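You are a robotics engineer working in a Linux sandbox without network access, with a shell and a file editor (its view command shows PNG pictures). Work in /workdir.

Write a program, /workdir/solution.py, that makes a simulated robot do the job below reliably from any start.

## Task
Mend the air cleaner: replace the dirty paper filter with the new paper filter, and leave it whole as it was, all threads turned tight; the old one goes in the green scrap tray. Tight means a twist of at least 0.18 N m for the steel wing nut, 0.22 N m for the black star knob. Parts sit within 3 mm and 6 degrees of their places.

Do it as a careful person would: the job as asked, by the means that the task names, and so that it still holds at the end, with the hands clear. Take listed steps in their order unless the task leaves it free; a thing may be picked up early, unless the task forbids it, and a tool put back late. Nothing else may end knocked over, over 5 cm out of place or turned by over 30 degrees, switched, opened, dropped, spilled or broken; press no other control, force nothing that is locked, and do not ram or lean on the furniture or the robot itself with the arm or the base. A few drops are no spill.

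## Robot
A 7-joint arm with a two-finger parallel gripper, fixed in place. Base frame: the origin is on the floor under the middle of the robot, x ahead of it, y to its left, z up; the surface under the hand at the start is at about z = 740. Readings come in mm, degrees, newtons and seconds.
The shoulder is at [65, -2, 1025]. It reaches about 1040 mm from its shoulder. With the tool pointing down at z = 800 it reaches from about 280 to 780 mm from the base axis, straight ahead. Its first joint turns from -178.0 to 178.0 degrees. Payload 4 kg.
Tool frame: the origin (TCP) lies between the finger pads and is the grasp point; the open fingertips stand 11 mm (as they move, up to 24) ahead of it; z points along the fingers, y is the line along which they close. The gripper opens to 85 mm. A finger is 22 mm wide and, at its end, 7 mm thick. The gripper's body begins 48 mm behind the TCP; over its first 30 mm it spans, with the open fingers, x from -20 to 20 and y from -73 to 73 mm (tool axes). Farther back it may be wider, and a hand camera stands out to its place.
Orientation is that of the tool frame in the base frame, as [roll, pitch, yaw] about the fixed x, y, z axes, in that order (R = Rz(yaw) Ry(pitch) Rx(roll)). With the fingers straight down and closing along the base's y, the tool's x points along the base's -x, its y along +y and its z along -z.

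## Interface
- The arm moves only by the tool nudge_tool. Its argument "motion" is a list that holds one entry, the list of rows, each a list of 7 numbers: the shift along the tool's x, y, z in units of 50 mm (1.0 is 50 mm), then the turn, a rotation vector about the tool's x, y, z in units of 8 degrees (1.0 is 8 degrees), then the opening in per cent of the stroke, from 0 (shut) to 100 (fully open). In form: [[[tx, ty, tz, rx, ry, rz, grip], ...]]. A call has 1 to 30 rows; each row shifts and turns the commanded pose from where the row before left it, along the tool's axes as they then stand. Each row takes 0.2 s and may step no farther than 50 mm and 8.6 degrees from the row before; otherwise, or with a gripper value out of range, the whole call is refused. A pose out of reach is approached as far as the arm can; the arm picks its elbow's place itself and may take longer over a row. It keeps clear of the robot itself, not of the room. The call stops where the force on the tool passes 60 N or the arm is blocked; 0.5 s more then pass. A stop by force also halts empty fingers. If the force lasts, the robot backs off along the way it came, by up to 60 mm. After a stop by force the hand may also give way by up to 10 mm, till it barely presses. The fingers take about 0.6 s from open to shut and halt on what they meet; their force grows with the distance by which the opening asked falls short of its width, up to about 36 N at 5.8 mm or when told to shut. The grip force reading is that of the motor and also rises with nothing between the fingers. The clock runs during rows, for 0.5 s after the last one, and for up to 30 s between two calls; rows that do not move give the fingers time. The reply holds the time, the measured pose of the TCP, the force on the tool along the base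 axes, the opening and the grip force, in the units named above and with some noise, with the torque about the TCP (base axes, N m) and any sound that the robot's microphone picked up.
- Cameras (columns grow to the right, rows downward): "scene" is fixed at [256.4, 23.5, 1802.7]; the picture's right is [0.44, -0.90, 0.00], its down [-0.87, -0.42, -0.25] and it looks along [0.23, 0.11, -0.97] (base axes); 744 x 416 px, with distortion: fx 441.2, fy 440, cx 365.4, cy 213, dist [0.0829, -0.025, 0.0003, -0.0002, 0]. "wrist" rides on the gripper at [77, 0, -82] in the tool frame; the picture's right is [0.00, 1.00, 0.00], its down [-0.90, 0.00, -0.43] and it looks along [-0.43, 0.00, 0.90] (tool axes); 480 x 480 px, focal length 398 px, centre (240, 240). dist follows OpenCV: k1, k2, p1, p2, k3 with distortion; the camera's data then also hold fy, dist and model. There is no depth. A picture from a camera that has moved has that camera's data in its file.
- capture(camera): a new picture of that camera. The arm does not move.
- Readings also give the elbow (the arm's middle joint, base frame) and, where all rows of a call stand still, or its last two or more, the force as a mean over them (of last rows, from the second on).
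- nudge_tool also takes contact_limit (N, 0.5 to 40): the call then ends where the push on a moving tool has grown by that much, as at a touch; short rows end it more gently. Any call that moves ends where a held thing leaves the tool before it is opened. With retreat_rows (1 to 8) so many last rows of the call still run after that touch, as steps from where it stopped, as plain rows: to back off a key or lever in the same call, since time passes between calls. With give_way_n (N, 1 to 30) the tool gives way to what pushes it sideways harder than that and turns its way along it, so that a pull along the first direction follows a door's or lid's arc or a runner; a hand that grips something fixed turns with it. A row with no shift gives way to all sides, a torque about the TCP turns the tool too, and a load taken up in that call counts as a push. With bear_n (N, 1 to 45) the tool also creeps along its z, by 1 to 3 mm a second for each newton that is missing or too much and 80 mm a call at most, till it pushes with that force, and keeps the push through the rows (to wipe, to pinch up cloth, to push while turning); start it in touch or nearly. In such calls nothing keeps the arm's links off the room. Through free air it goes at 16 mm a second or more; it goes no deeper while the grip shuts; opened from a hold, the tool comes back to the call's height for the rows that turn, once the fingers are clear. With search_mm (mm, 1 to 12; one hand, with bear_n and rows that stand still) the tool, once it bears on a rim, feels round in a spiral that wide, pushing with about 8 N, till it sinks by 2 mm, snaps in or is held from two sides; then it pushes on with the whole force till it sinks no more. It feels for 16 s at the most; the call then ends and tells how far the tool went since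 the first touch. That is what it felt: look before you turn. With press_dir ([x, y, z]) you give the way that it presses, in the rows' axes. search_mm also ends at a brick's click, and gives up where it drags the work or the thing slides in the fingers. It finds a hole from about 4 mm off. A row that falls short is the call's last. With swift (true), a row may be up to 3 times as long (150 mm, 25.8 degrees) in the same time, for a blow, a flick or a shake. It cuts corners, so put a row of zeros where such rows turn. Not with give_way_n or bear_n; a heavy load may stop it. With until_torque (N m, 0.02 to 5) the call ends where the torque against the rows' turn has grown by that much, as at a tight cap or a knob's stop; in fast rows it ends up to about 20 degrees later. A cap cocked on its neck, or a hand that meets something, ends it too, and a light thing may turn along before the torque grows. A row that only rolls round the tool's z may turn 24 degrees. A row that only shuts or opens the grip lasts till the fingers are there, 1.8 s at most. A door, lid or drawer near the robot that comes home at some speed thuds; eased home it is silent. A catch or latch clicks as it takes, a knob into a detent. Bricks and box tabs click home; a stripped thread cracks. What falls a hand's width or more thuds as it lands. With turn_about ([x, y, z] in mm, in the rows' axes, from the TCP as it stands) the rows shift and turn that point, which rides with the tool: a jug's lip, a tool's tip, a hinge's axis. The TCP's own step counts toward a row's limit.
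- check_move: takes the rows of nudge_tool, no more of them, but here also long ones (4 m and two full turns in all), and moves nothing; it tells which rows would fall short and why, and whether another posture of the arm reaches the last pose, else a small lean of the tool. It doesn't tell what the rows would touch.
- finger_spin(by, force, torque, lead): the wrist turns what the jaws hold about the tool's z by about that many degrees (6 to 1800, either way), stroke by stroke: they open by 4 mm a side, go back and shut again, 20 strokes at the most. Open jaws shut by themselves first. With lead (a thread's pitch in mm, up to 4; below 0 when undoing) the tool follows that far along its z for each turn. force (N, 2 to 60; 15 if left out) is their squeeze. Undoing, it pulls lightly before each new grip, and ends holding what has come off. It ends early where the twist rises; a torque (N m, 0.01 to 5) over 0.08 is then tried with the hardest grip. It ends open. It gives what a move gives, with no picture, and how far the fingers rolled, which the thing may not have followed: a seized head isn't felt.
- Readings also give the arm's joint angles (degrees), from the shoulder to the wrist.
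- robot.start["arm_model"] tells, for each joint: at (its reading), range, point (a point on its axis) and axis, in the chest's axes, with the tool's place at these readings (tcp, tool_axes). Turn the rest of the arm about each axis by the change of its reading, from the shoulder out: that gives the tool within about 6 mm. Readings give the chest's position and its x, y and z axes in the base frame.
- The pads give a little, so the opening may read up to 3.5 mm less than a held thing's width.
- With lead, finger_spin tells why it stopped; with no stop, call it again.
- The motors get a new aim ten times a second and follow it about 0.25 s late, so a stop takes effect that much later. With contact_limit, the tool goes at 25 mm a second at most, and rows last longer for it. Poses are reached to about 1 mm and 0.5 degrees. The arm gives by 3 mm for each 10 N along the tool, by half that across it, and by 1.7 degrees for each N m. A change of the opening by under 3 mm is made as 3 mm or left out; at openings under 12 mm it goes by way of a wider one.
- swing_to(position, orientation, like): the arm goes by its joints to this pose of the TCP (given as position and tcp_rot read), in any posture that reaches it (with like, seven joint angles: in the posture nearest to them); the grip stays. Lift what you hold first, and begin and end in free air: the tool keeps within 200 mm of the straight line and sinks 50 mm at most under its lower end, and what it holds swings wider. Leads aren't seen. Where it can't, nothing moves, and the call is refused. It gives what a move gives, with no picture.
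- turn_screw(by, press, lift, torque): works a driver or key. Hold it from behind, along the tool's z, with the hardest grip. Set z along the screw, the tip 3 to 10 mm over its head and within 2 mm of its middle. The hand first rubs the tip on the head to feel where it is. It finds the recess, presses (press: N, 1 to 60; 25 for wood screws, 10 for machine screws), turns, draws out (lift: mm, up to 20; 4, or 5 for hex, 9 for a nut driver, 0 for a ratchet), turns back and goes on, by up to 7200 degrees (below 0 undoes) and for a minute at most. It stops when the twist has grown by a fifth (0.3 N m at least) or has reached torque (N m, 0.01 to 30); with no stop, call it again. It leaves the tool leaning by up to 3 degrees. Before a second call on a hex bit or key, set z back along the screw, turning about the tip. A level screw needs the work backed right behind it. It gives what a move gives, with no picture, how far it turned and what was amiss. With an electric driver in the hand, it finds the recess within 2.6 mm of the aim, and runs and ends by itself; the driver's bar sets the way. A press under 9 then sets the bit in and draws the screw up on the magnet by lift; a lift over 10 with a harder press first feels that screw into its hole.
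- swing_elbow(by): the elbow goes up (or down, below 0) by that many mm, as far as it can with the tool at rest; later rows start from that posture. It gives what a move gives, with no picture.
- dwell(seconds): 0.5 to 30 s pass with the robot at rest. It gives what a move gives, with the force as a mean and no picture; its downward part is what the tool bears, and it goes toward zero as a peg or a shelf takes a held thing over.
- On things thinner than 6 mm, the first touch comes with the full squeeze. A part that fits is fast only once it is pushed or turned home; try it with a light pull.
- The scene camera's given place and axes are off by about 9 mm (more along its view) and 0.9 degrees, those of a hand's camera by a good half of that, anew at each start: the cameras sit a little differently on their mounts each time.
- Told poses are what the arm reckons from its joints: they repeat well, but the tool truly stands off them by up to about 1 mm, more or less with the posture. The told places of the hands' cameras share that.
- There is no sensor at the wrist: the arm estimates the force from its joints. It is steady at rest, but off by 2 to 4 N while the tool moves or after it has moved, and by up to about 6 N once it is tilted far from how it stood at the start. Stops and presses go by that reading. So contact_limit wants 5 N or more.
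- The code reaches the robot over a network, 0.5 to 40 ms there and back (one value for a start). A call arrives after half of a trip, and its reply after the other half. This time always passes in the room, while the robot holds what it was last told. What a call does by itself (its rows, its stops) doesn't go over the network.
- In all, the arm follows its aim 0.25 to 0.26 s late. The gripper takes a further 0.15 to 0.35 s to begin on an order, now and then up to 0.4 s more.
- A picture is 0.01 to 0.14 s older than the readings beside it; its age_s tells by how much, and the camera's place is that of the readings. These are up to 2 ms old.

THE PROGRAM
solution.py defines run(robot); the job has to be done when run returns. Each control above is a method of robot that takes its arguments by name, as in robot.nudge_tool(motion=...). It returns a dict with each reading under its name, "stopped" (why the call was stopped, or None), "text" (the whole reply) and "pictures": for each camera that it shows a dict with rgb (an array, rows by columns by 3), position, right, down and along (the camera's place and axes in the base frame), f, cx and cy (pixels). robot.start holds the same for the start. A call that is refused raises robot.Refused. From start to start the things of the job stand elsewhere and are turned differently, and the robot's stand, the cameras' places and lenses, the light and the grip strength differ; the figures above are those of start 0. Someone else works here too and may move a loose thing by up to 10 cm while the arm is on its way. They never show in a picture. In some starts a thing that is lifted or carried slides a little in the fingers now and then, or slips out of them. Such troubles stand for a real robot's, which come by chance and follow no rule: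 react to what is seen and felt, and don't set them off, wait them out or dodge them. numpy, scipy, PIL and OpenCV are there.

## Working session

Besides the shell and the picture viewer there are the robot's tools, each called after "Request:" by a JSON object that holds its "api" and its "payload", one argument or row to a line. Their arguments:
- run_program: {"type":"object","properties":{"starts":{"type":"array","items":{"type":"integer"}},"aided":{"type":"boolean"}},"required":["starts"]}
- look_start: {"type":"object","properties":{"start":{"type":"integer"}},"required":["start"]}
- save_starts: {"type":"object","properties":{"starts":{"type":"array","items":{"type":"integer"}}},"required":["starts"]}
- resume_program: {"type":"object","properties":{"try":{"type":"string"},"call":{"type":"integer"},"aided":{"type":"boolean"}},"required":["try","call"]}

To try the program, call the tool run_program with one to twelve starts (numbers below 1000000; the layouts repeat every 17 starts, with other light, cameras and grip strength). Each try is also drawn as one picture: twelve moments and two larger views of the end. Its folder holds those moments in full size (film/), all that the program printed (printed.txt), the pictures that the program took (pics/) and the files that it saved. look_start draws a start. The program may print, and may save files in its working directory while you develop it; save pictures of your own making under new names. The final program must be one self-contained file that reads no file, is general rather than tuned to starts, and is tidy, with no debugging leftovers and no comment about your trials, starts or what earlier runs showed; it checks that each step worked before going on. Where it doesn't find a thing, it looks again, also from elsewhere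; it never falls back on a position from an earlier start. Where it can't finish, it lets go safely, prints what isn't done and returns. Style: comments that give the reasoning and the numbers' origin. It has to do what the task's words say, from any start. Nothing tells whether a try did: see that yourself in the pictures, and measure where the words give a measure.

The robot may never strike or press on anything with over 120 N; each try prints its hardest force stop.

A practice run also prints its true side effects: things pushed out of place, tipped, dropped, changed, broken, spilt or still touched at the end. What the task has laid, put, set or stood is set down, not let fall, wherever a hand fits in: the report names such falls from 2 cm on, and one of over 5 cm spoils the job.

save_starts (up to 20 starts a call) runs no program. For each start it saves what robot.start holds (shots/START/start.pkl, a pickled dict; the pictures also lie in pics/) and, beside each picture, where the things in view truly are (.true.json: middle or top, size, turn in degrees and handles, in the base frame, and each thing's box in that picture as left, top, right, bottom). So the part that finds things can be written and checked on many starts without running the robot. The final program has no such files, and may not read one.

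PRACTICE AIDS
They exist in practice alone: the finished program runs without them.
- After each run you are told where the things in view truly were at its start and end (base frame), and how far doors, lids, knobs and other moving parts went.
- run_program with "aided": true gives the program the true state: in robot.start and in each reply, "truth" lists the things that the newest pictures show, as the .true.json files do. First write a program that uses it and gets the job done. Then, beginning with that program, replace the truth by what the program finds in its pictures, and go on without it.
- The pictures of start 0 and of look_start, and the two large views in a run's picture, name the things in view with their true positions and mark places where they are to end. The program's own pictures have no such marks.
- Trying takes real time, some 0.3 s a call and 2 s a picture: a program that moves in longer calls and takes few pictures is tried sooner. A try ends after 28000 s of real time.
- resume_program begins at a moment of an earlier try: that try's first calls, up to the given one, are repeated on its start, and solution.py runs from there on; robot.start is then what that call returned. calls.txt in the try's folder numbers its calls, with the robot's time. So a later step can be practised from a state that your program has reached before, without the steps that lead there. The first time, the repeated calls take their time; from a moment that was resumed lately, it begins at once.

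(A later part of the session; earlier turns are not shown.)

```bash
cd /workdir && cat dev/src/b_parts.py dev/src/c_arm.py dev/src/d_bench.py
```

```text
# ---------------------------------------------------------------- the parts

@dataclass(eq=False)
class Part:
    name: str
    shape: Shape
    seat: float             # height of its foot in the assembled cleaner
    hold: float             # height of the TCP over its foot when it is gripped
    width: float            # what the gripper reads on it
    opening: float          # the opening with which the fingers go round it
    squeeze: float = 0.0    # the opening asked to hold it
    pitch: float = 0.0      # of its thread
    stroke: float = 0.0     # how far it is turned in one grip: a multiple of its period
    across: float = 0.0     # the hand's yaw against the part's when it is carried
    firm: float = 0.0       # what the gripper reads in the grip for torque, at the part's own yaw


CLEANER = Cleaner()
TRAY = Part("scrap tray", Tray(), 0, 0, 0, 0)
TRAY_FLOOR = 4.0
STUD_TOP = 162.6
SURE = 0.55                 # parts that are there score 0.65 and more, chance fits under 0.4

# The stud's tip must stay under the palm, 48 mm behind the TCP: that sets how far down the
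# fingers get on the filters and the foam. The small parts are held just above their feet.
KNOB = Part("star knob", Knob(), 154, 28, 29.4, 46, pitch=1.0, stroke=240, firm=29.4)
COVER = Part("cover", Shape(
    [(36.2, 0), (36.2, 81.5), (33.15, 87.85), (21.2, 90.8), (21.2, 102.4), (19.7, 104)],
    [(36.2, 0), (33.15, 87.85), (21.2, 90.8), (21.2, 102.4), (19.7, 104), (3.7, 104)],
    "red", [(12, 104), (28, 89.5), (36.2, 70)]), 50, 72, 71.5, 85)
NUT = Part("wing nut", WingNut(), 119, 26.3, 36.5, 48, pitch=1.25, stroke=180, across=90, firm=14.3)
RETAINER = Part("retainer", Shape(
    [(29.1, 0), (29.1, 1.8), (13.2, 1.9), (13.2, 11.8), (12, 13)], [(29.1, 1.8), (12, 13), (4.4, 13)],
    "grey", [(8, 13), (19, 2), (25, 2)]), 106, 28, 25.3, 46)
# The foam is only nipped by 3 mm: squeezed further it goes oval and binds on the filter.
FOAM = Part("foam sleeve", Shape(
    [(29.3, 0), (29.3, 49.9), (28.4, 51)], [(29.3, 0.8), (28.4, 51), (24.1, 51)],
    "yellow", [(26.3, 51), (29.3, 40), (29.3, 20)]), 54, 62.5, 56, 76, squeeze=54.5)
DIRTY = Part("dirty filter", paper_filter(None), 50, 67, 43.7, 64)
NEW = Part("new filter", paper_filter("red"), 50, 67, 43.4, 64)


# ---------------------------------------------------------------- the arm

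class GiveUp(Exception):
    """The job cannot go on."""


class Slipped(Exception):
    """The held part has left the fingers."""


class Arm:
    """Moves in base coordinates. The rows of nudge_tool are steps from the commanded pose,
    so that pose is kept here: `position`, `axes`, and the same as `yaw` and `pitch`."""
    STROKE = 85.3
    TOOL_LENGTH = 309.5     # wrist to TCP
    REACH = 726             # shoulder to wrist with the elbow still a little bent (735 straight)

    def __init__(self, robot):
        self.robot, self.reading = robot, robot.start
        self.shoulder = np.array(robot.start["chest position"]) + [60, 0, 0]
        self.opening = robot.start["gripper_width"]
        self.held = None            # the width of what the fingers hold
        self.position, self.axes, self.yaw, self.pitch = self.tcp, self.tool, 0.0, 0.0

    @property
    def tcp(self):
        return np.array(self.reading["position"], float)

    @property
    def tool(self):
        return Rotation.from_euler("xyz", self.reading["tcp_rot"], degrees=True).as_matrix()

    @property
    def width(self):
        return self.reading["gripper_width"]

    def easy_yaw(self, place):
        """The yaw that puts the last joint in the middle of its range: camera on the far side."""
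        return bearing(place - self.shoulder[:len(place)]) - 180

    def reaches(self, position, axes):
        return np.linalg.norm(position - self.TOOL_LENGTH * axes[:, 2] - self.shoulder) < self.REACH

    def unfold(self, position, pitch):
        """Swing to a pose with the elbow up and the shoulder leaning forward. From the mirror
        posture, in which the arm may start, the first joint runs into its stop."""
        yaw = self.easy_yaw(position)
        angles = Rotation.from_matrix(tool_axes(yaw, pitch)).as_euler("xyz", degrees=True)
        self.reading = self.robot.swing_to(position=position.tolist(), orientation=angles.tolist(),
                                           like=[yaw + 180, 15, 0, 80, 0, 85 + pitch, 0])
        self.position, self.axes, self.yaw, self.pitch = position, tool_axes(yaw, pitch), yaw, pitch

    def row(self, position, yaw, pitch):
        """The row that steps to a pose. The robot rounds rows to 0.1 mm and 0.01 degrees;
        doing so here lets the next row make up for it."""
        shift = np.round(self.axes.T @ (position - self.position), 1)
        turn = np.round(Rotation.from_matrix(self.axes.T @ tool_axes(yaw, pitch)).as_rotvec(degrees=True), 2)
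        if abs(turn[2]) > 8.5:      # only a pure roll may be that long
            shift[:], turn[:2] = 0, 0
        self.position, self.axes = self.position + self.axes @ shift, self.axes @ rotation(turn)
        self.yaw, self.pitch = yaw, pitch
        return [*(shift / 50).tolist(), *(turn / 8).tolist(), 100 * self.opening / self.STROKE]

    def follow(self, poses, **limits):
        """Go through poses (position, yaw, pitch), one row each. False if the arm was stopped."""
        for first in range(0, len(poses), 30):
            origin = self.position, self.yaw, self.pitch
            self.reading = self.robot.nudge_tool(motion=[[self.row(*pose) for pose in poses[first:first + 30]]], **limits)
            stopped = self.reading["stopped"]
            if stopped:
                self.take_stock(*origin)
            if self.held and (self.width < self.held - 6 or "left the tool" in (stopped or "")):
                raise Slipped
            if stopped:
                return False
        return True

    def take_stock(self, position, yaw, pitch):
        """After a stop the commanded pose lies on the rows' line, as far as the tool got,
        or, as the reply tells, at the measured pose."""
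        measured_yaw = nearest(bearing(self.tool[:, 1]) - 90, 360, (yaw + self.yaw) / 2)
        if "row's line" in self.reading["stopped"]:
            line = unit(self.position - position)
            self.position = position + line * ((self.tcp - position) @ line)
            self.yaw = yaw if abs(yaw - self.yaw) < 1e-6 else measured_yaw
        else:
            self.position, self.yaw, pitch = self.tcp, measured_yaw, None
        if pitch == self.pitch:
            self.axes = tool_axes(self.yaw, self.pitch)
        else:
            self.axes, self.pitch = self.tool, float(np.degrees(np.arcsin(-self.tool[2, 0])))

    def move(self, position=None, yaw=None, pitch=None, stride=40.0, sweep=8.0, **limits):
        """A straight move, in rows of at most `stride` mm and `sweep` degrees (0.2 s each)."""
        here = np.array([*self.position, self.yaw, self.pitch])
        way = np.array([*(self.position if position is None else position),
                        self.yaw if yaw is None else yaw, self.pitch if pitch is None else pitch]) - here
        count = int(np.ceil(max(np.linalg.norm(way[:3]) / stride, np.linalg.norm(way[3:]) / sweep, 0.5)))
        steps = here + way * np.arange(1, count + 1)[:, None] / count
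        return self.follow([(step[:3], step[3], step[4]) for step in steps], **limits)

    def go(self, position=None, yaw=None, pitch=None, stride=40.0):
        """A move through free air, which has to arrive."""
        for _ in range(3):
            if self.move(position, yaw, pitch, stride):
                return
        raise GiveUp("the arm was stopped: " + self.reading["stopped"])

    def roll(self, yaw, sweep=13.0, **limits):
        """Turn about the upright tool's own axis. Faster rows would fling the elbow about."""
        return self.move(yaw=yaw, sweep=sweep, **limits)

    def at_height(self, z):
        return np.array([*self.position[:2], z])

    def feel(self, position, stride=1.5, force=6.0):
        """A slow move that ends at a touch. A stop comes 0.25 s late and the arm is as stiff
        as 3.3 N/mm, so 1.5 mm rows add some 6 N. True if nothing was met."""
        return self.move(position, stride=stride, contact_limit=force)

    def probe(self, position, stride):
        """As feel(), but a touch counts only if a second try ends at the same place,
        since the force reading sometimes jumps in free air."""
        for _ in range(5):
            before = self.tcp
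            if self.feel(position, stride):
                return True
            if np.linalg.norm(self.tcp - before) < 1.5:
                break
        return False

    def grip(self, opening):
        self.opening, self.held = float(min(opening, self.STROKE)), None
        self.move()


# ---------------------------------------------------------------- the bench

class Bench:
    """What is known of the work place: its height, the stud, where the loose things stand,
    and a map, in 10 mm cells, of where bare wood or something unknown was seen."""
    CELL = 10

    def __init__(self, height):
        self.height = height
        self.stud = None            # the pose of the cleaner
        self.loose = {}             # part -> pose
        x, y = np.meshgrid(np.arange(150, 1100, self.CELL), np.arange(-800, 800, self.CELL))
        self.cells = np.stack([x, y], -1).astype(float)
        self.wood = np.zeros(x.shape, bool)
        self.other = np.zeros(x.shape, bool)

    def on_stud(self, height):
        return self.stud.foot + height * UP

    def things(self, skip=None):
        """Known things as upright cylinders: x, y, radius, height. The cleaner is two of them."""
        rows = [(*self.stud.foot[:2], 74, 10), (*self.stud.foot[:2], 42, 175)]
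        rows += [(*pose.foot[:2], part.shape.radius, pose.foot[2] - self.height + part.shape.height)
                 for part, pose in self.loose.items() if part is not skip]
        return np.array(rows)

    def sort_cells(self, picture):
        """The cells that a picture shows as wood, and as something that is not a known thing."""
        hidden = picture.covered.copy()
        for x, y, radius, top in self.things():
            rim = ring(radius + 8, self.height)[:, :3] + [x, y, 0]
            hidden |= picture.hull(np.vstack([rim, rim + (top + 5) * UP]))
        where = picture.index(picture.project(np.dstack([self.cells, np.full(self.wood.shape, self.height)])))
        wood = cv2.blur(picture.colours["wood"].astype(np.float32), (7, 7))[where]
        return ~hidden[where] & (wood > 0.6), ~hidden[where] & (wood < 0.3)

    def note(self, picture):
        wood, other = self.sort_cells(picture)
        self.wood |= wood
        self.other |= other

    def obstacles(self, skip=None):
        """Known things and unknown patches as cylinders. Nothing is known of a patch's height,
        so it is taken to rise steeply from its border, as the leaning leaflet does."""
        patches = cv2.morphologyEx((self.other & ~self.wood).astype(np.uint8), cv2.MORPH_OPEN, np.ones((3, 3)))
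        depth = self.CELL * cv2.distanceTransform(patches, cv2.DIST_L2, 3)
        near = (depth > 0) & (depth < 140)
        unknown = np.c_[self.cells[near], np.full(near.sum(), 7.0), 20 + 1.6 * depth[near]]
        return np.vstack([self.things(skip), unknown])

    def clearance(self, obstacles, position, axes, opening):
        """The least gap between the obstacles and the hand, as a set of balls in the tool frame."""
        balls = [(0, 0, -70, 38), (0, 0, -130, 50), (77, 0, -82, 28), (45, 0, -100, 25), (60, 0, -185, 50)]
        for side in (-1, 1):
            balls += [(0, side * (opening / 2 + 3), fingertip(opening) - 10, 11),
                      (0, side * (opening / 2 + 10), -15, 14), (0, side * 52, -55, 22)]
        balls = np.array(balls)
        x, y, z = (balls[:, :3] @ axes.T + position).T[:, :, None]
        beside = np.maximum(np.hypot(x - obstacles[:, 0], y - obstacles[:, 1]) - obstacles[:, 2], 0)
        above = np.maximum(z - self.height - obstacles[:, 3], 0)
        return float((np.hypot(beside, above) - balls[:, 3:]).min())

    def free_spot(self, part, shoulder):
        """The patch of bare wood nearest to the cleaner that leaves the hand room on all sides,
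        and would still be in reach if the part were pushed 10 cm outward."""
        known = self.wood.astype(np.uint8)
        for x, y, radius, _ in self.things(part):
            known |= np.linalg.norm(self.cells - [x, y], axis=2) < radius + 40
        known = cv2.morphologyEx(known, cv2.MORPH_CLOSE, np.ones((3, 3)))
        room = self.CELL * cv2.distanceTransform(known, cv2.DIST_L2, 3)
        for x, y, radius, top in self.things(part):
            # Beside a tall thing the gripper's body and the camera need room, else just the fingers.
            tall = max(top, part.shape.height) > 60
            room = np.minimum(room, np.linalg.norm(self.cells - [x, y], axis=2) - radius - (25 if tall else -5))
        out = np.linalg.norm(self.cells - shoulder[:2], axis=2)
        usable = self.wood & (out > 290) & (out < 590) & (room > part.shape.radius + 25)
        if not usable.any():
            raise GiveUp(f"no free place for the {part.name}")
        cost = np.linalg.norm(self.cells - self.stud.foot[:2], axis=2)
        cost = cost + 10 * np.maximum(part.shape.radius + 60 - room, 0)
        return np.array([*self.cells[usable][np.argmin(cost[usable])], self.height])
```

```bash
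cd /workdir && cat dev/src/e_job.py
```

```text
# ---------------------------------------------------------------- the job

@dataclass
class Grasp:
    """How a part sits in the hand: its foot in the tool frame, its yaw against the hand's,
    and the hand's pitch at which it is upright."""
    part: Part
    offset: np.ndarray
    turn: float
    pitch: float
    bias: np.ndarray = None
    shifted: bool = False


class Job:
    # Radius and bearing of the TCP for the overview pictures, 400 mm over the bench. The first
    # three cover the space ahead of the robot, the others are for things not found there.
    LOOKOUTS = [(585, 12), (585, -20), (585, 44), (420, 35), (420, -10), (700, 25), (700, -5),
                (560, 72), (560, -50)]
    DOWNWARD = -25.0            # the pitch at which the camera looks straight down
    NOMINAL_BENCH = 740.0       # from the robot's description; measured by touch later

    def __init__(self, robot):
        self.robot = robot
        self.arm = Arm(robot)
        self.camera = Camera()
        self.bench = Bench(self.NOMINAL_BENCH)
        self.grasp = None
        self.yaws = {}          # of the parts on the stud

    def look(self):
        return Picture({**self.arm.reading, **self.robot.capture(camera="wrist")}, self.camera)

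    # ---- getting about

    def travel_height(self):
        """The TCP height at which the fingers, or what they hold, pass over the cleaner."""
        hanging = self.grasp.offset[2] if self.grasp else 0
        return self.bench.height + max(220, STUD_TOP + 12 + hanging)

    def travel(self, place, yaw, pitch=0.0):
        height = self.travel_height()
        if self.arm.position[2] < height - 1:
            self.arm.go(self.arm.at_height(height), stride=25)
        self.arm.go([*place[:2], height], yaw, pitch, stride=25 if self.grasp else 40)

    def lookout(self, radius, direction):
        position = np.array([*polar(radius, direction), self.bench.height + 400])
        if self.arm.position[2] < self.travel_height() - 1:
            self.arm.go(self.arm.at_height(self.travel_height()))
        self.arm.go(position, self.arm.easy_yaw(position), self.DOWNWARD)
        return self.look()

    def choose_hand(self, part, position, yaws, pitches, liked):
        """The yaw and pitch with which the hand gets to a position with the most room."""
        obstacles, easy, choices = self.bench.obstacles(part), self.arm.easy_yaw(position), []
        obstacles = obstacles[np.linalg.norm(obstacles[:, :2] - position[:2], axis=1) < 300]
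        obstacles = np.vstack([obstacles, self.bench.things()[:1]])
        above = np.array([*position[:2], self.bench.height + STUD_TOP + 10 + part.hold])
        for yaw in (nearest(yaw, 360, easy) for yaw in yaws):
            for pitch in pitches:
                axes = tool_axes(yaw, pitch)
                if abs(yaw - easy) < 135 and self.arm.reaches(above, axes) and self.arm.reaches(position, axes):
                    gap = self.bench.clearance(obstacles, position, axes, part.opening)
                    choices.append((min(gap, 20) - 0.03 * abs(yaw - liked) - 0.4 * abs(pitch), yaw, pitch))
        if not choices:
            raise GiveUp(f"the place for the {part.name} is out of reach")
        return max(choices)[1:]

    # ---- finding things

    def survey(self):
        """Find the cleaner, the new filter and the tray, and map the bare bench."""
        arm, bench = self.arm, self.bench
        arm.grip(85)
        radius, direction = self.LOOKOUTS[0]
        arm.unfold(np.array([*polar(radius - 100, direction), bench.height + 400]), 0.0)
        pictures = [self.lookout(*place) for place in self.LOOKOUTS[:3]]
        # Wood fills most of these pictures, so their commonest chroma is the wood's.
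        chroma = np.vstack([p.chroma[~p.covered][::23] for p in pictures])
        wood = np.median(chroma, 0)
        for _ in range(10):
            wood = chroma[np.linalg.norm(chroma - wood, axis=1) < 0.1].mean(0)
        self.camera.wood = wood
        bench.stud = self.spot(CLEANER, "air cleaner", pictures)
        for part in (NEW, TRAY):
            bench.loose[part] = self.spot(part.shape, part.name, pictures)
        for picture in pictures:
            bench.note(picture)

    def spot(self, shape, name, pictures):
        """Find a shape standing on the bench in overview pictures, taking more as needed."""
        def best_in(picture):
            below = np.array([*picture.eye[:2], self.bench.height])
            return picture.find(shape, Pose(below), 375)

        poses = [best_in(picture) for picture in pictures]
        while max((pose.score for pose in poses), default=0) < SURE:
            if len(pictures) == len(self.LOOKOUTS):
                raise GiveUp(f"the {name} was not found")
            pictures.append(self.lookout(*self.LOOKOUTS[len(pictures)]))
            poses.append(best_in(pictures[-1]))
        return max(poses, key=lambda pose: pose.score)

    def calibrate(self):
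        """Find the stud's axis and the camera's true mount together. Seen from four sides, the
        cleaner seems to wander by the mount's error; a touch on the knob fixes the height."""
        arm, bench, camera = self.arm, self.bench, self.camera
        easy = arm.easy_yaw(bench.stud.foot)
        sides = easy + np.array([135, 45, -45, -135])
        pictures = []
        for yaw in sides:
            arm.go(bench.on_stud(232), yaw, 0.0)
            pictures.append(self.look())
        seen = [p.find(CLEANER, bench.stud, 25, bench.stud.yaw + np.array([-5, 0, 5]), height=8, sideways=10)
                for p in pictures]
        good = [(p, pose) for p, pose in zip(pictures, seen) if pose.score > 0.4]
        if len(good) < 3:
            raise GiveUp("the cleaner was not seen well enough from close by")
        # Each sighting is the true foot less the mount's shift; the last rows keep that shift small.
        rows = np.vstack([np.c_[np.eye(3), -p.told_axes] for p, _ in good] + [np.c_[np.zeros((3, 3)), 0.05 * np.eye(3)]])
        solution = np.linalg.lstsq(rows, np.concatenate([pose.foot for _, pose in good] + [np.zeros(3)]), rcond=None)[0]
        bench.stud, camera.mount[:3] = Pose(solution[:3], np.median([pose.yaw for _, pose in good])), solution[3:]
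        self.adjust(pictures, height=3.0)

        arm.grip(0)
        top = bench.on_stud(KNOB.seat + KNOB.shape.height + fingertip(0))
        arm.go(top + 14 * UP)
        arm.probe(top - 14 * UP, stride=1.0)
        lift = arm.tcp[2] - top[2]
        if lift < -13:
            raise GiveUp("the knob was not where it was seen")
        bench.stud = Pose(bench.stud.foot + lift * UP, bench.stud.yaw)
        camera.mount[:3] += lift * pictures[0].told_axes[2]
        arm.go(arm.at_height(arm.position[2] + 10))
        arm.grip(85)

        camera.margin = 2.0
        for yaw in sides[::-1]:
            arm.go(bench.on_stud(KNOB.seat + KNOB.hold + 8), yaw)
            pictures.append(self.look())
        self.adjust(pictures, height=0.01)
        camera.margin, bench.height = 1.0, bench.stud.foot[2]
        for pose in bench.loose.values():
            pose.foot[2] = bench.height

    def adjust(self, pictures, height):
        """Fit the mount and the cleaner's pose to several pictures of the closed cleaner."""
        bench = self.bench
        knob = max((p.find(KNOB.shape, Pose(bench.on_stud(KNOB.seat)), 6) for p in pictures[-2:]),
                   key=lambda pose: pose.score)

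        def posed(x):
            self.camera.mount, bench.stud = x[:6].copy(), Pose(x[6:9], x[9])
            shapes = [(CLEANER, bench.stud), (KNOB.shape, Pose(bench.on_stud(KNOB.seat), x[10]))]
            return [(picture, *shape) for picture in pictures for shape in shapes]

        start = [*self.camera.mount, *bench.stud.foot, bench.stud.yaw, knob.yaw]
        x = fit(posed, start, [3, 3, 3, 1, 1, 1, 5, 5, height, 3, 3], reaches=(5, 4, 3, 2, 1.5))
        self.yaws[KNOB] = x[10]
        if np.median([picture.score(shape, pose) for picture, shape, pose in posed(x)]) < SURE:
            raise GiveUp("the camera could not be calibrated on the cleaner")

    def locate(self, part, picture):
        """Bring a loose part's pose up to date: from this picture, else from the lookouts."""
        known = self.bench.loose[part]
        pose = picture.find(part.shape, known, 8)
        if pose.score < SURE + 0.1:
            pose = max(pose, picture.find(part.shape, known, 125), key=lambda pose: pose.score)
        if pose.score < SURE:
            pose = self.spot(part.shape, part.name, [])
        self.bench.loose[part] = pose
        return pose

    # ---- holding things

    def close_on(self, part, pose, width=None):
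        """Shut the fingers on a part that stands at `pose`. False if the width is wrong."""
        arm = self.arm
        arm.grip(part.squeeze)
        if abs(arm.width - (width or part.width)) > 3.0:
            arm.grip(part.opening)
            return False
        # The jaws centre the part along their closing line.
        offset = arm.tool.T @ (pose.foot - arm.tcp) * [1, 0, 1]
        self.grasp, arm.held = Grasp(part, offset, pose.yaw - arm.yaw, arm.pitch), arm.width
        return True

    def let_go(self):
        self.arm.grip(self.grasp.part.opening)
        self.grasp = None

    def held_pose(self):
        arm, grasp = self.arm, self.grasp
        return Pose(arm.tcp + arm.tool @ grasp.offset, arm.yaw + grasp.turn, (grasp.pitch - arm.pitch) * arm.tool[:, 1])

    def hand_for(self, foot, yaw):
        """The TCP position that puts the held part's foot there, upright."""
        return foot - tool_axes(yaw, self.grasp.pitch) @ self.grasp.offset

    def inspect(self):
        """Look at the part in the hand."""
        arm, grasp = self.arm, self.grasp
        picture, expected = self.look(), self.held_pose()
        base = grasp.bias if grasp.bias is not None else np.zeros(3)
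        fits = [picture.refine(grasp.part.shape, Pose(expected.foot + arm.tool @ base - slid * UP, expected.yaw, expected.tilt),
                               height=2.0, lean=4.0, sideways=2.0) for slid in ((0,) if grasp.bias is None else (0, 3, 6, 9, 12))]
        seen = max(fits, key=lambda pose: pose.score)
        seen = fits[0] if fits[0].score > seen.score - 0.05 else seen
        if seen.score < 0.35:
            raise Slipped
        shift = arm.tool.T @ (seen.foot - expected.foot) - base
        lean = (np.array(seen.tilt) - expected.tilt) @ arm.tool[:, 1]
        if grasp.bias is None:
            grasp.bias = shift
        elif abs(shift[0] + 0.6 * shift[2]) > 1.0 or abs(lean) > 3:
            grasp.offset = grasp.offset + shift * [1, 0, 1]
            grasp.pitch += lean if abs(lean) > 3 else 0
            grasp.shifted = True
        return tuple(shift) + (lean, seen.score, grasp.shifted)

    def pick(self, part):
        """Take a loose part from the bench."""
        arm, bench = self.arm, self.bench
        arm.grip(part.opening)
        for _ in range(6):
            pose = bench.loose[part]
            period = part.shape.period or 15
            liked = arm.easy_yaw(pose.foot)
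            yaw, pitch = self.choose_hand(part, pose.foot + part.hold * UP, pose.yaw + part.across + np.arange(0, 360, period),
                                          (0, -8, -16, -24, -32), liked)
            self.travel(pose.foot, yaw, pitch)
            if apart(self.locate(part, self.look()).foot, pose.foot) > 12:
                continue
            pose = bench.loose[part]
            yaw = nearest(pose.yaw + part.across, period, yaw) if part.shape.period else yaw
            arm.go(pose.foot + (part.shape.height + 45) * UP, yaw)
            if apart(self.locate(part, self.look()).foot, pose.foot) > 5:
                continue
            pose = bench.loose[part]
            yaw = nearest(pose.yaw + part.across, period, yaw) if part.shape.period else yaw
            arm.go(pose.foot + (part.shape.height + 32) * UP, yaw)
            if not self.sink(pose.foot + part.hold * UP):
                continue
            pose = self.look().find(part.shape, pose, 5, [pose.yaw])
            if pose.score < SURE or apart(pose.foot, arm.tcp) > 2.5:
                continue
            if self.close_on(part, pose):
                del bench.loose[part]
                self.inspect()
                return
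        raise GiveUp(f"the {part.name} could not be picked up")

    def sink(self, position):
        """Lower the open fingers round a part."""
        return self.arm.probe(position, stride=3.0)

    def set_down(self, foot, yaw):
        """Stand the held part on the bench or in the tray."""
        arm, part = self.arm, self.grasp.part
        self.travel(self.hand_for(foot, yaw), yaw, self.grasp.pitch)
        self.inspect()
        arm.go(self.hand_for(foot, yaw) + 15 * UP, stride=25)
        self.inspect()
        arm.feel(self.hand_for(foot, yaw) - (0.5 if part is FOAM else 4.0) * UP, stride=1.0)
        arm.move(arm.at_height(max(arm.position[2], arm.tcp[2])))
        pose = Pose(np.array([*self.held_pose().foot[:2], foot[2]]), arm.yaw + self.grasp.turn)
        self.let_go()
        arm.go(arm.at_height(foot[2] + part.shape.height + 45), stride=15)
        self.bench.loose[part] = pose
        self.locate(part, self.look())

    def park(self):
        part = self.grasp.part
        spot = self.bench.free_spot(part, self.arm.shoulder)
        easy = self.arm.easy_yaw(spot)
        yaw, _ = self.choose_hand(part, spot + part.hold * UP, easy + np.arange(0, 360, 15), [self.grasp.pitch], easy)
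        self.set_down(spot, yaw)

    # ---- work at the stud

    def look_at_stack(self, part, height=None):
        """Hover over the stud and fit the part there."""
        arm, bench = self.arm, self.bench
        place = bench.on_stud(max(part.seat + part.hold + 35, STUD_TOP + 30))
        if apart(arm.position, place) > 5:
            self.travel(place, arm.easy_yaw(place))
        arm.go(place, pitch=0.0)
        expected = Pose(bench.on_stud(height or part.seat), self.yaws.get(part, 0.0))
        return self.look().find(part.shape, expected, 2, sideways=0.5, height=1.0)

    def take_off(self, part):
        """Grip a part on the stud and lift it clear."""
        arm, bench = self.arm, self.bench
        arm.grip(part.opening)
        pose = self.look_at_stack(part)
        if pose.score < SURE:
            raise GiveUp(f"the {part.name} was not seen on the stud")
        arm.go(bench.on_stud(part.seat + part.shape.height + 32))
        if not self.sink(bench.on_stud(part.seat + part.hold)):
            raise GiveUp(f"the fingers did not get round the {part.name}")
        pose = self.look().refine(part.shape, Pose(bench.on_stud(part.seat)), sideways=1.0)
        if not self.close_on(part, pose):
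            raise GiveUp(f"the {part.name} could not be gripped")
        self.inspect()
        self.slide(STUD_TOP + 6)
        self.inspect()

    def slide(self, height):
        """Move the held part along the stud till its foot is at a height. Where its hole catches
        on the stud's tip or collar, back off and try a little to the side. Gives the height reached."""
        arm, bench = self.arm, self.bench
        shifts = [np.zeros(2)] * 2 + [polar(r, a) for r in (0.6, 1.2, 1.9) for a in (0, 180, 90, 270, 45, 225, 135, 315)]
        for shift in shifts:
            target = self.hand_for(bench.on_stud(height) + [*shift, 0], arm.yaw)
            arm.move([*target[:2], arm.position[2]])
            way = np.sign(target[2] - arm.position[2])
            if arm.feel(target) or abs(arm.tcp[2] - target[2]) < 3.5:
                return True
            arm.move(arm.position - 3.5 * way * UP)
        return False

    def put_on(self, part, rest=None):
        """Fetch a part and lower it over the stud."""
        arm, bench = self.arm, self.bench
        self.pick(part)
        easy = arm.easy_yaw(bench.stud.foot)
        yaw = easy + 155 if part.pitch else nearest(-self.grasp.turn, 360, easy) if part is COVER else easy
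        self.travel(self.hand_for(bench.stud.foot, yaw), yaw, self.grasp.pitch)
        self.inspect()
        if not part.pitch:
            arm.go(self.hand_for(bench.on_stud(STUD_TOP + 10), yaw), yaw, self.grasp.pitch)
        elif self.grasp.pitch:
            raise Slipped
        if not self.slide((rest or part.seat) - 1.5):
            raise GiveUp(f"the {part.name} did not go over the stud")
        self.inspect()
        if part.pitch:
            return
        arm.move(arm.at_height(max(arm.position[2], arm.tcp[2])))
        self.let_go()
        pose = self.look_at_stack(part)
        if pose.score < SURE or abs(pose.foot[2] - bench.height - part.seat) > 4:
            raise GiveUp(f"the {part.name} is not seated")

    # ---- threads

    def is_caught(self):
        """Pull on the gripped nut or knob by 2.5 mm, about 8 N. If the thread holds it,
        the arm gives instead of rising."""
        arm = self.arm
        low, before = arm.position, arm.tcp[2]
        arm.move(low + 2.5 * UP, stride=1.25)
        caught = arm.tcp[2] - before < 1.4
        if caught:
            arm.move(low)
        return caught

    def regrip(self, part, pose, start, firm):
        """With the fingers open round a nut or knob, turn them to a yaw near `start` that suits
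        it, and shut them. Gives the part's pose."""
        arm = self.arm
        offset = 0 if firm else part.across
        for _ in range(3):
            arm.roll(nearest(pose.yaw + offset, part.shape.period, start))
            seen = self.look().find(part.shape, pose, 1, pose.yaw + np.arange(-30, 31, 6), sideways=0.15, height=1.0)
            if seen.score > SURE - 0.1:
                pose = Pose(self.bench.on_stud(seen.foot[2] - self.bench.height), seen.yaw)
            yaw = nearest(pose.yaw + offset, part.shape.period, arm.yaw)
            target = pose.foot + part.hold * UP
            if abs(yaw - arm.yaw) > 3 or np.linalg.norm(target - arm.position) > 0.6:
                arm.move(target, yaw)
            if self.close_on(part, pose, part.firm if firm else None):
                return pose
        raise GiveUp(f"the {part.name} could not be gripped")

    def unscrew(self, part):
        arm, bench = self.arm, self.bench
        arm.grip(part.opening)
        pose = self.look_at_stack(part)
        if pose.score < SURE - 0.1:
            raise GiveUp(f"the {part.name} was not seen on the stud")
        pose = Pose(bench.on_stud(part.seat), pose.yaw)
        easy = arm.easy_yaw(pose.foot)
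        arm.roll(nearest(pose.yaw, part.shape.period, easy - 45))
        if not self.sink(pose.foot + part.hold * UP):
            raise GiveUp(f"the fingers did not get round the {part.name}")
        self.regrip(part, pose, arm.yaw, firm=True)
        arm.roll(arm.yaw + 90, sweep=5)
        for _ in range(24):
            pose = Pose(bench.on_stud(self.held_pose().foot[2] - bench.height), self.held_pose().yaw)
            self.let_go()
            self.regrip(part, pose, easy - part.stroke / 2, firm=False)
            arm.roll(min(arm.yaw + part.stroke, easy + 160))
            arm.move(arm.position + part.pitch * part.stroke / 360 * UP)
            if not self.is_caught():
                self.inspect()
                self.slide(STUD_TOP + 6)
                self.inspect()
                return
        raise GiveUp(f"the {part.name} did not come off")

    def screw_on(self, part, rest):
        arm, bench = self.arm, self.bench
        self.put_on(part, rest)
        easy = arm.easy_yaw(bench.stud.foot)
        for _ in range(4):
            arm.move(arm.at_height(arm.tcp[2] - 1.2))
            arm.roll(easy - 155, sweep=8)
            arm.move(arm.at_height(arm.tcp[2]))
            if self.is_caught():
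                break
            arm.move(arm.position - 2.5 * UP)
            pose = Pose(bench.on_stud(self.held_pose().foot[2] - bench.height), self.held_pose().yaw)
            self.let_go()
            self.regrip(part, pose, easy + 155 - part.shape.period / 2, firm=False)
        else:
            raise GiveUp(f"the {part.name} did not take its thread")
        for _ in range(24):
            pose = Pose(bench.on_stud(self.held_pose().foot[2] - bench.height), self.held_pose().yaw)
            self.let_go()
            self.regrip(part, pose, easy + 155 - part.shape.period / 2, firm=True)
            if self.tighten(easy - 140):
                self.let_go()
                self.look_at_stack(part)
                return
        raise GiveUp(f"the {part.name} did not get tight")

    def tighten(self, end):
        """One stroke to the yaw `end`. True if the thread got tight on the way."""
        arm = self.arm
        for _ in range(10):
            if arm.roll(end, sweep=8, until_torque=0.3):
                return False
            twists = []
            for _ in range(20):
                if arm.yaw < end - 20:
                    return False
                arm.roll(arm.yaw - 3)
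                twists.append(arm.reading["wrist_torque"][2])
                if len(twists) >= 3 and np.mean(twists[-3:]) > 0.55:
                    return True
                if len(twists) >= 3 and np.mean(twists[-3:]) < 0.2:
                    break
            if arm.yaw < end + 3:
                break
        return False

    def scrap(self):
        tray = self.bench.loose[TRAY]
        yaw = self.arm.easy_yaw(tray.foot)
        self.set_down(tray.foot + TRAY_FLOOR * UP, yaw)

    def retrieve(self, part):
        arm, bench = self.arm, self.bench
        if arm.width > part.width - 4 and part is not FOAM or part is FOAM and "left" not in (arm.reading["stopped"] or ""):
            print("STILL HELD?")
        self.grasp = None
        arm.grip(part.opening)
        arm.go(arm.at_height(bench.height + 270))
        arm.go(pitch=0.0)
        self.look()
        pictures = [self.lookout(*place) for place in self.LOOKOUTS[:3]]
        pose = self.look_at_stack(part) if False else None
        bench.loose[part] = self.spot(part.shape, part.name, pictures)

    def remove(self, part):
        if part in self.bench.loose:
            self.pick(part)
        elif part.pitch:
            self.unscrew(part)
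        else:
            self.take_off(part)
        if part is DIRTY:
            self.scrap()
        else:
            self.park()

    def install(self, part):
        if part.pitch:
            self.screw_on(part, 128 if part is NUT else 160.4)
        else:
            self.put_on(part)

    def persist(self, step, part):
        for _ in range(4):
            try:
                return step(part)
            except Slipped:
                self.retrieve(part)
        raise GiveUp(f"the {part.name} keeps slipping")

    def mend(self):
        self.survey()
        self.calibrate()
        for part in (KNOB, COVER, NUT, RETAINER, FOAM):
            self.persist(self.remove, part)
        self.travel(self.bench.loose[TRAY].foot, self.arm.easy_yaw(self.bench.loose[TRAY].foot))
        self.locate(TRAY, self.look())
        self.persist(self.remove, DIRTY)
        for part in (NEW, FOAM, RETAINER, NUT, COVER, KNOB):
            self.persist(self.install, part)
        self.lookout(*self.LOOKOUTS[0])
        print("DONE")


def run(robot):
    job = Job(robot)
    try:
        job.mend()
    except GiveUp as reason:
        print("Not done:", reason)
```

```bash
cd /workdir && cat dev/src/z_dev.py; cat dev/build.sh dev/show.sh dev/tail.sh dev/pic.sh
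```

```text
# ======== development logging (not part of the final program)
import pickle, traceback, functools, time as _time
LOG = dict(pics=[], fits=[], truth=[])
_depth = [0]
def _f(v, n=1): return np.round(np.asarray(v, float), n).tolist()
def _say(*a): print('  ' * _depth[0] + ' '.join(str(x) for x in a))
def _name(shape):
    for k, v in globals().items():
        if isinstance(v, Part) and v.shape is shape: return k
    return 'CLEANER'
_TRUTH = dict(KNOB='knob', COVER='cover', NUT='wing nut', RETAINER='retainer', FOAM='foam', DIRTY='dirty', NEW='new paper', TRAY='green scrap')
def _truth(p, name):
    for t in getattr(p, 'truth', None) or []:
        if _TRUTH.get(name, '?') in t['name'] and 'centre' in t: return 'T %s z%s y%s t%s' % (t['centre'][:2], t['foot_top_z'][0], t['yaw'], t['tilt'])
    return ''
def _wrap(cls, name, before=None, after=None, indent=False):
    f = getattr(cls, name)
    @functools.wraps(f)
    def g(self, *a, **k):
        if before: before(self, *a, **k)
        _depth[0] += indent
        try: r = f(self, *a, **k)
        finally: _depth[0] -= indent
        if after: after(self, r, *a, **k)
        return r
    setattr(cls, name, g)
def _arg(a): return a.name if isinstance(a, Part) else _f(a) if isinstance(a, (np.ndarray, float)) and np.size(a) < 4 else '' if isinstance(a, (Pose, Picture, list, Shape, np.ndarray)) else a
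for _n in [n for n, v in vars(Job).items() if callable(v) and n not in ('__init__', 'look', 'travel_height', 'travel', 'held_pose', 'hand_for', 'mend', 'lookout', 'let_go') and not isinstance(v, staticmethod)]:
    _wrap(Job, _n, lambda s, *a, _n=_n, **k: _say('>', _n, *[_arg(x) for x in a], 't=%.0f' % s.arm.reading['clock']),
          lambda s, r, *a, _n=_n, **k: _say('<', _n, r if isinstance(r, (bool, np.bool_)) else _f(r, 2)) if isinstance(r, (bool, np.bool_, tuple, float)) else None, True)
def _looked(job, p):
    p.n = len(LOG['pics']); r = p.raw; p.truth = r.get('truth'); LOG['job'] = job
    LOG['pics'].append({**{k: v for k, v in r.items() if k not in ('pictures', 'text')}, 'cam': {k: v for k, v in r['pictures']['wrist'].items() if k != 'rgb'},
                        'mount': job.camera.mount.copy(), 'margin': job.camera.margin,
                        'grasp': job.grasp and (_name(job.grasp.part.shape), job.grasp.offset.copy(), job.grasp.turn, job.grasp.pitch)})
_wrap(Picture, '__init__', lambda s, r, c: setattr(s, 'raw', r))
_wrap(Job, 'look', after=_looked)
_in = [0]
def _fitted(kind):
    def after(p, r, shape, around, *a, **k):
        if kind == 'find': _in[0] -= 1
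        if _in[0]: return
        nm = _name(shape); d = p.tool.T @ (r.foot - around.foot)
        LOG['fits'].append((p.n, kind, nm, (around.foot.copy(), around.yaw, np.array(around.tilt)), a, k, (r.foot.copy(), r.yaw, np.array(r.tilt), r.score), p.camera.mount.copy()))
        _say('#%d' % p.n, kind, nm, _f(r.foot), 'yaw %.1f' % r.yaw, 'dtool', _f(d, 2), 'dyaw %.1f lean %.1f' % (r.yaw - around.yaw, np.array(r.tilt) @ p.tool[:, 1]), 'S %.2f' % r.score, _truth(p, nm))
    return after
_wrap(Picture, 'find', lambda *a, **k: _in.__setitem__(0, _in[0] + 1), _fitted('find'))
_wrap(Picture, 'refine', after=_fitted('refine'))
def _heldtruth(arm):
    job = LOG.get('job')
    if not job or not job.grasp: return ''
    nm = _name(job.grasp.part.shape)
    for t in arm.reading.get('truth') or []:
        if _TRUTH[nm] in t['name'] and 'centre' in t:
            return 'H%s t%s y%s' % (_f(arm.tool.T @ (np.array(t['centre']) - arm.tcp)), t['tilt'], t['yaw'])
    return ''
def _moved(arm, r, poses, **k):
    if arm.reading['clock'] > 2000: raise SystemError('time cap')
    x = arm.reading; e = Rotation.from_matrix(arm.tool @ arm.axes.T).as_rotvec(degrees=True)
    snd = [l for l in x['text'].split('\n') if 'sound' in l.lower() or 'hear' in l.lower()]
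    _say('. %s y%.1f p%.0f' % (x['position'], arm.yaw, arm.pitch), 'e', _f(arm.tcp - arm.position), '%.1f' % e[2], 'F', x['contact_force'], 'Tz', x['wrist_torque'][2], 'w', x['gripper_width'], x['gripper_force'], 'j7 %.0f' % x['joint angles'][6], _heldtruth(arm),
         'n%d' % len(poses), *[f'{a[:2]}={b}' for a, b in k.items()], ('STOP ' + x['stopped'][8:70]) if x['stopped'] else '', *snd)
_follow = Arm.follow
def _logged_follow(arm, poses, **k):
    try: return _follow(arm, poses, **k)
    finally: _moved(arm, None, poses, **k)
Arm.follow = _logged_follow
def _alltruth(job, *a):
    _say('SLIP', [(t['name'], t['centre'], t['foot_top_z'], t['tilt']) for t in job.arm.reading.get('truth') or [] if 'centre' in t and a[0].name.split()[-1] in t['name']])
_wrap(Job, 'retrieve', before=_alltruth)
_wrap(Job, 'inspect', before=lambda *a: _in.__setitem__(0, _in[0] + 1))
_insp = Job.inspect
def _inspect(job):
    try: return _insp(job)
    finally: _in[0] = 0; _say('#%d inspected' % (len(LOG['pics']) - 1))
Job.inspect = _inspect
_wrap(Arm, 'unfold', after=lambda s, *a: _say('unfolded', s.reading['joint angles'], s.reading['clock'], s.reading['stopped']))
_wrap(Job, 'adjust', after=lambda s, *a, **k: _say('mount', _f(s.camera.mount, 2), 'stud', _f(s.bench.stud.foot, 2), '%.1f' % s.bench.stud.yaw, 'wood', _f(s.camera.wood, 2)))
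_run = run
def run(robot):
    try: _run(robot)
    except Exception: print(traceback.format_exc())
    finally:
        job = LOG.pop('job', None)
        if job: LOG.update(wood=job.camera.wood, mount=job.camera.mount, map=(job.bench.wood, job.bench.other), stud=job.bench.stud and job.bench.stud.foot)
        pickle.dump(LOG, open('log.pkl', 'wb'))
        print(' ' * 2000)
        print('END', job and job.arm.reading['clock'])
#!/bin/bash
cd /workdir
cat dev/src/[a-e]_*.py > dev/final.py
if [ "$1" = final ]; then cp dev/final.py solution.py; else cat dev/final.py dev/src/z_dev.py > solution.py; fi
python -c "import ast;ast.parse(open('solution.py').read())" && wc -l dev/final.py
#!/bin/bash
# show.sh run start from to : compact view of the log
sed -n "$3,$4p" runs/$(printf %03d $1)_start$2/printed.txt | sed -e 's/: the force on the tool changed.*//' -e 's/, /,/g' -e 's/^ *//' -e 's/ j7 [-0-9]*//' -e 's/ p0 / /' -e 's/ lean -\?0.0//' -e 's/ dyaw -\?0.0//' | cut -c1-200
#!/bin/bash
# tail.sh run start n [skip] : the last n lines, compact
f=runs/$(printf %03d $1)_start$2/printed.txt; t=$(wc -l < $f); e=$((t-2-${4:-0})); dev/show.sh $1 $2 $((e-$3)) $e | grep -v "choose_hand\|^> inspect\|^< close_on True\|^< sink True"
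#!/bin/bash
# pic.sh run start n : file name of logged picture #n
ls runs/$(printf %03d $1)_start$2/pics/*wrist.png | sort -V | sed -n "$(($3+2))p"
```

```bash
cd /workdir && ls runs/018_start0 && for s in 0 4 5 11; do echo == $s; grep -n "> tighten\|< tighten\|> screw_on\|DONE\|> is_caught" runs/018_start$s/printed.txt | awk '{printf "%s ", $0}' | sed 's/  */ /g' | cut -c1-1500; echo; done; tail -c 2500 runs/018_start0/printed.txt | head -30
```

```text
calls.txt
film
film.png
log.pkl
pics
printed.txt
solution.py
== 0
73: > is_caught t=79 86: > is_caught t=93 99: > is_caught t=107 112: > is_caught t=121 125: > is_caught t=134 138: > is_caught t=148 151: > is_caught t=162 164: > is_caught t=176 177: > is_caught t=190 285: > is_caught t=281 298: > is_caught t=293 311: > is_caught t=304 324: > is_caught t=315 337: > is_caught t=327 350: > is_caught t=339 363: > is_caught t=350 376: > is_caught t=362 389: > is_caught t=374 402: > is_caught t=385 416: > is_caught t=398 429: > is_caught t=410 731: > screw_on wing nut 128 t=652 770: > is_caught t=690 782: > tighten -296.8 t=700 784: < tighten False 793: > tighten -296.8 t=715 795: < tighten False 803: > tighten -296.8 t=728 805: < tighten False 813: > tighten -296.8 t=744 815: < tighten False 823: > tighten -296.8 t=756 825: < tighten False 833: > tighten -296.8 t=767 835: < tighten False 844: > tighten -296.8 t=781 846: < tighten False 854: > tighten -296.8 t=797 856: < tighten False 865: > tighten -296.8 t=810 867: < tighten False 876: > tighten -296.8 t=822 882: < tighten False 891: > tighten -296.8 t=839 897: < tighten True 947: > screw_on star knob 160.4 t=885 986: > is_caught t=917 998: > tighten -296.8 t=928 1000: < tighten False 1009: > tighten -296.8 t=944 1011: < tighten False 1019: > tighten -296.8 t=958 1021: < tighten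 False 1030: > tighten -296.8 t=975 1032: < tighten False 1041: > tighten -296.8 t=990 1047: < tighten False 1055: > tighten -296.8 t=1008 1057: < tighten False 1065: > tighten -296.8 t=1023 1067: < tighten False 1075: >

== 4
73: > is_caught t=82 86: > is_caught t=96 99: > is_caught t=110 112: > is_caught t=124 125: > is_caught t=138 138: > is_caught t=152 151: > is_caught t=166 164: > is_caught t=180 177: > is_caught t=194 285: > is_caught t=285 298: > is_caught t=296 311: > is_caught t=308 324: > is_caught t=321 337: > is_caught t=333 350: > is_caught t=345 364: > is_caught t=358 377: > is_caught t=370 390: > is_caught t=382 403: > is_caught t=394 417: > is_caught t=407 430: > is_caught t=419 744: > screw_on wing nut 128 t=675 783: > is_caught t=713 795: > tighten -306.0 t=724 797: < tighten False 806: > tighten -306.0 t=741 812: < tighten False 821: > tighten -306.0 t=758 823: < tighten False 831: > tighten -306.0 t=770 833: < tighten False 842: > tighten -306.0 t=783 844: < tighten False 852: > tighten -306.0 t=795 854: < tighten False 863: > tighten -306.0 t=808 865: < tighten False 873: > tighten -306.0 t=819 875: < tighten False 883: > tighten -306.0 t=831 885: < tighten False 894: > tighten -306.0 t=844 899: < tighten False 908: > tighten -306.0 t=860 915: < tighten True 965: > screw_on star knob 160.4 t=908 1004: > is_caught t=940 1016: > tighten -306.0 t=951 1018: < tighten False 1027: > tighten -306.0 t=972 1029: < tighten False 1038: > tighten -306.0 t=987 1044: < tighten False 1053: > tighten -306.0 t=1006 1059: < tighten False 1068: > tighten -306.0 t=1025 1070: < tighten False 1079: > tighten -306.0 t=1041 1081: < tighten False 1089: > tighten -306.0 t=1058 1091: < tighten False 110

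== 5
74: > is_caught t=82 87: > is_caught t=96 100: > is_caught t=110 113: > is_caught t=125 126: > is_caught t=139 139: > is_caught t=153 152: > is_caught t=167 165: > is_caught t=181 178: > is_caught t=195 286: > is_caught t=288 300: > is_caught t=301 313: > is_caught t=313 326: > is_caught t=325 339: > is_caught t=337 352: > is_caught t=349 365: > is_caught t=361 378: > is_caught t=373 391: > is_caught t=385 404: > is_caught t=396 418: > is_caught t=409 431: > is_caught t=421 734: > screw_on wing nut 128 t=662 773: > is_caught t=700 785: > tighten -312.9 t=711 787: < tighten False 796: > tighten -312.9 t=725 798: < tighten False 807: > tighten -312.9 t=738 809: < tighten False 817: > tighten -312.9 t=748 819: < tighten False 828: > tighten -312.9 t=761 830: < tighten False 839: > tighten -312.9 t=776 841: < tighten False 849: > tighten -312.9 t=788 851: < tighten False 860: > tighten -312.9 t=800 862: < tighten False 870: > tighten -312.9 t=811 872: < tighten False 880: > tighten -312.9 t=823 882: < tighten False 891: > tighten -312.9 t=836 900: < tighten True 950: > screw_on star knob 160.4 t=888 989: > is_caught t=922 1001: > tighten -312.9 t=934 1003: < tighten False 1011: > tighten -312.9 t=949 1013: < tighten False 1022: > tighten -312.9 t=968 1024: < tighten False 1033: > tighten -312.9 t=983 1035: < tighten False 1043: > tighten -312.9 t=998 1045: < tighten False 1054: > tighten -312.9 t=1013 1056: < tighten False 1064: > tighten -312.9 t=1028 1066: < tighten False 1075:

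== 11
73: > is_caught t=81 86: > is_caught t=95 99: > is_caught t=109 112: > is_caught t=124 125: > is_caught t=138 139: > is_caught t=153 152: > is_caught t=167 165: > is_caught t=181 178: > is_caught t=195 192: > is_caught t=210 301: > is_caught t=302 314: > is_caught t=315 328: > is_caught t=328 341: > is_caught t=340 354: > is_caught t=352 367: > is_caught t=364 380: > is_caught t=376 393: > is_caught t=389 406: > is_caught t=401 419: > is_caught t=414 432: > is_caught t=426 445: > is_caught t=438 820: > screw_on wing nut 128 t=746 859: > is_caught t=787 870: > tighten -304.8 t=797 872: < tighten False 881: > tighten -304.8 t=813 883: < tighten False 892: > tighten -304.8 t=826 894: < tighten False 903: > tighten -304.8 t=839 905: < tighten False 914: > tighten -304.8 t=851 916: < tighten False 924: > tighten -304.8 t=863 926: < tighten False 934: > tighten -304.8 t=876 936: < tighten False 945: > tighten -304.8 t=890 947: < tighten False 956: > tighten -304.8 t=905 958: < tighten False 967: > tighten -304.8 t=918 969: < tighten False 978: > tighten -304.8 t=933 989: < tighten True 1039: > screw_on star knob 160.4 t=985 1078: > is_caught t=1021 1089: > tighten -304.8 t=1031 1091: < tighten False 1100: > tighten -304.8 t=1050 1106: < tighten False 1114: > tighten -304.8 t=1067 1116: < tighten False 1125: > tighten -304.8 t=1082 1127: < tighten False 1135: > tighten -304.8 t=1097 1137: < tighten False 1146: > tighten -304.8 t=1113 1148: < tighten False 1157: > tighten -304.8 t=11

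 t=1044
        . [549.8, 210.1, 957.0] y-201.3 p0 e [0.2, 0.1, 0.5] 1.1 F [-0.6, 0.5, 0.5] Tz 0.11 w 45.5 0.0 j7 -41  n1 
        #135 find KNOB [550.0, 209.9, 893.9] yaw 38.8 dtool [0.43, -0.05, -0.42] dyaw 11.2 lean 0.0 S 0.96 T [550.0, 210.0] z894.0 y-19.0 t0
. [549.8, 210.0, 959.4] y-201.3 p0 e [0.2, -0.0, -0.1] 1.1 F [-0.5, -0.3, 0.3] Tz 0.02 w 45.5 0.0 j7 -41  n1 
. [572.9, 121.3, 1139.8] y-166.7 p-25 e [0.6, -0.4, 0.3] 1.3 F [0.0, -0.5, 0.7] Tz 0.09 w 45.5 0.1 j7 2  n6 
DONE
                                                                                                                                                                                                                                                                                                                                                                                                                                                                                                                                                                                                                                                                                                                                                                                                                                                                                                                                                                                                                                                                                                                                                                                                                                                                                                                                                                                                                                                                                                                                                                                                                                                                                                                                                                                                                                                                                                                                                                                        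                                                                                        
END 1047.6
```

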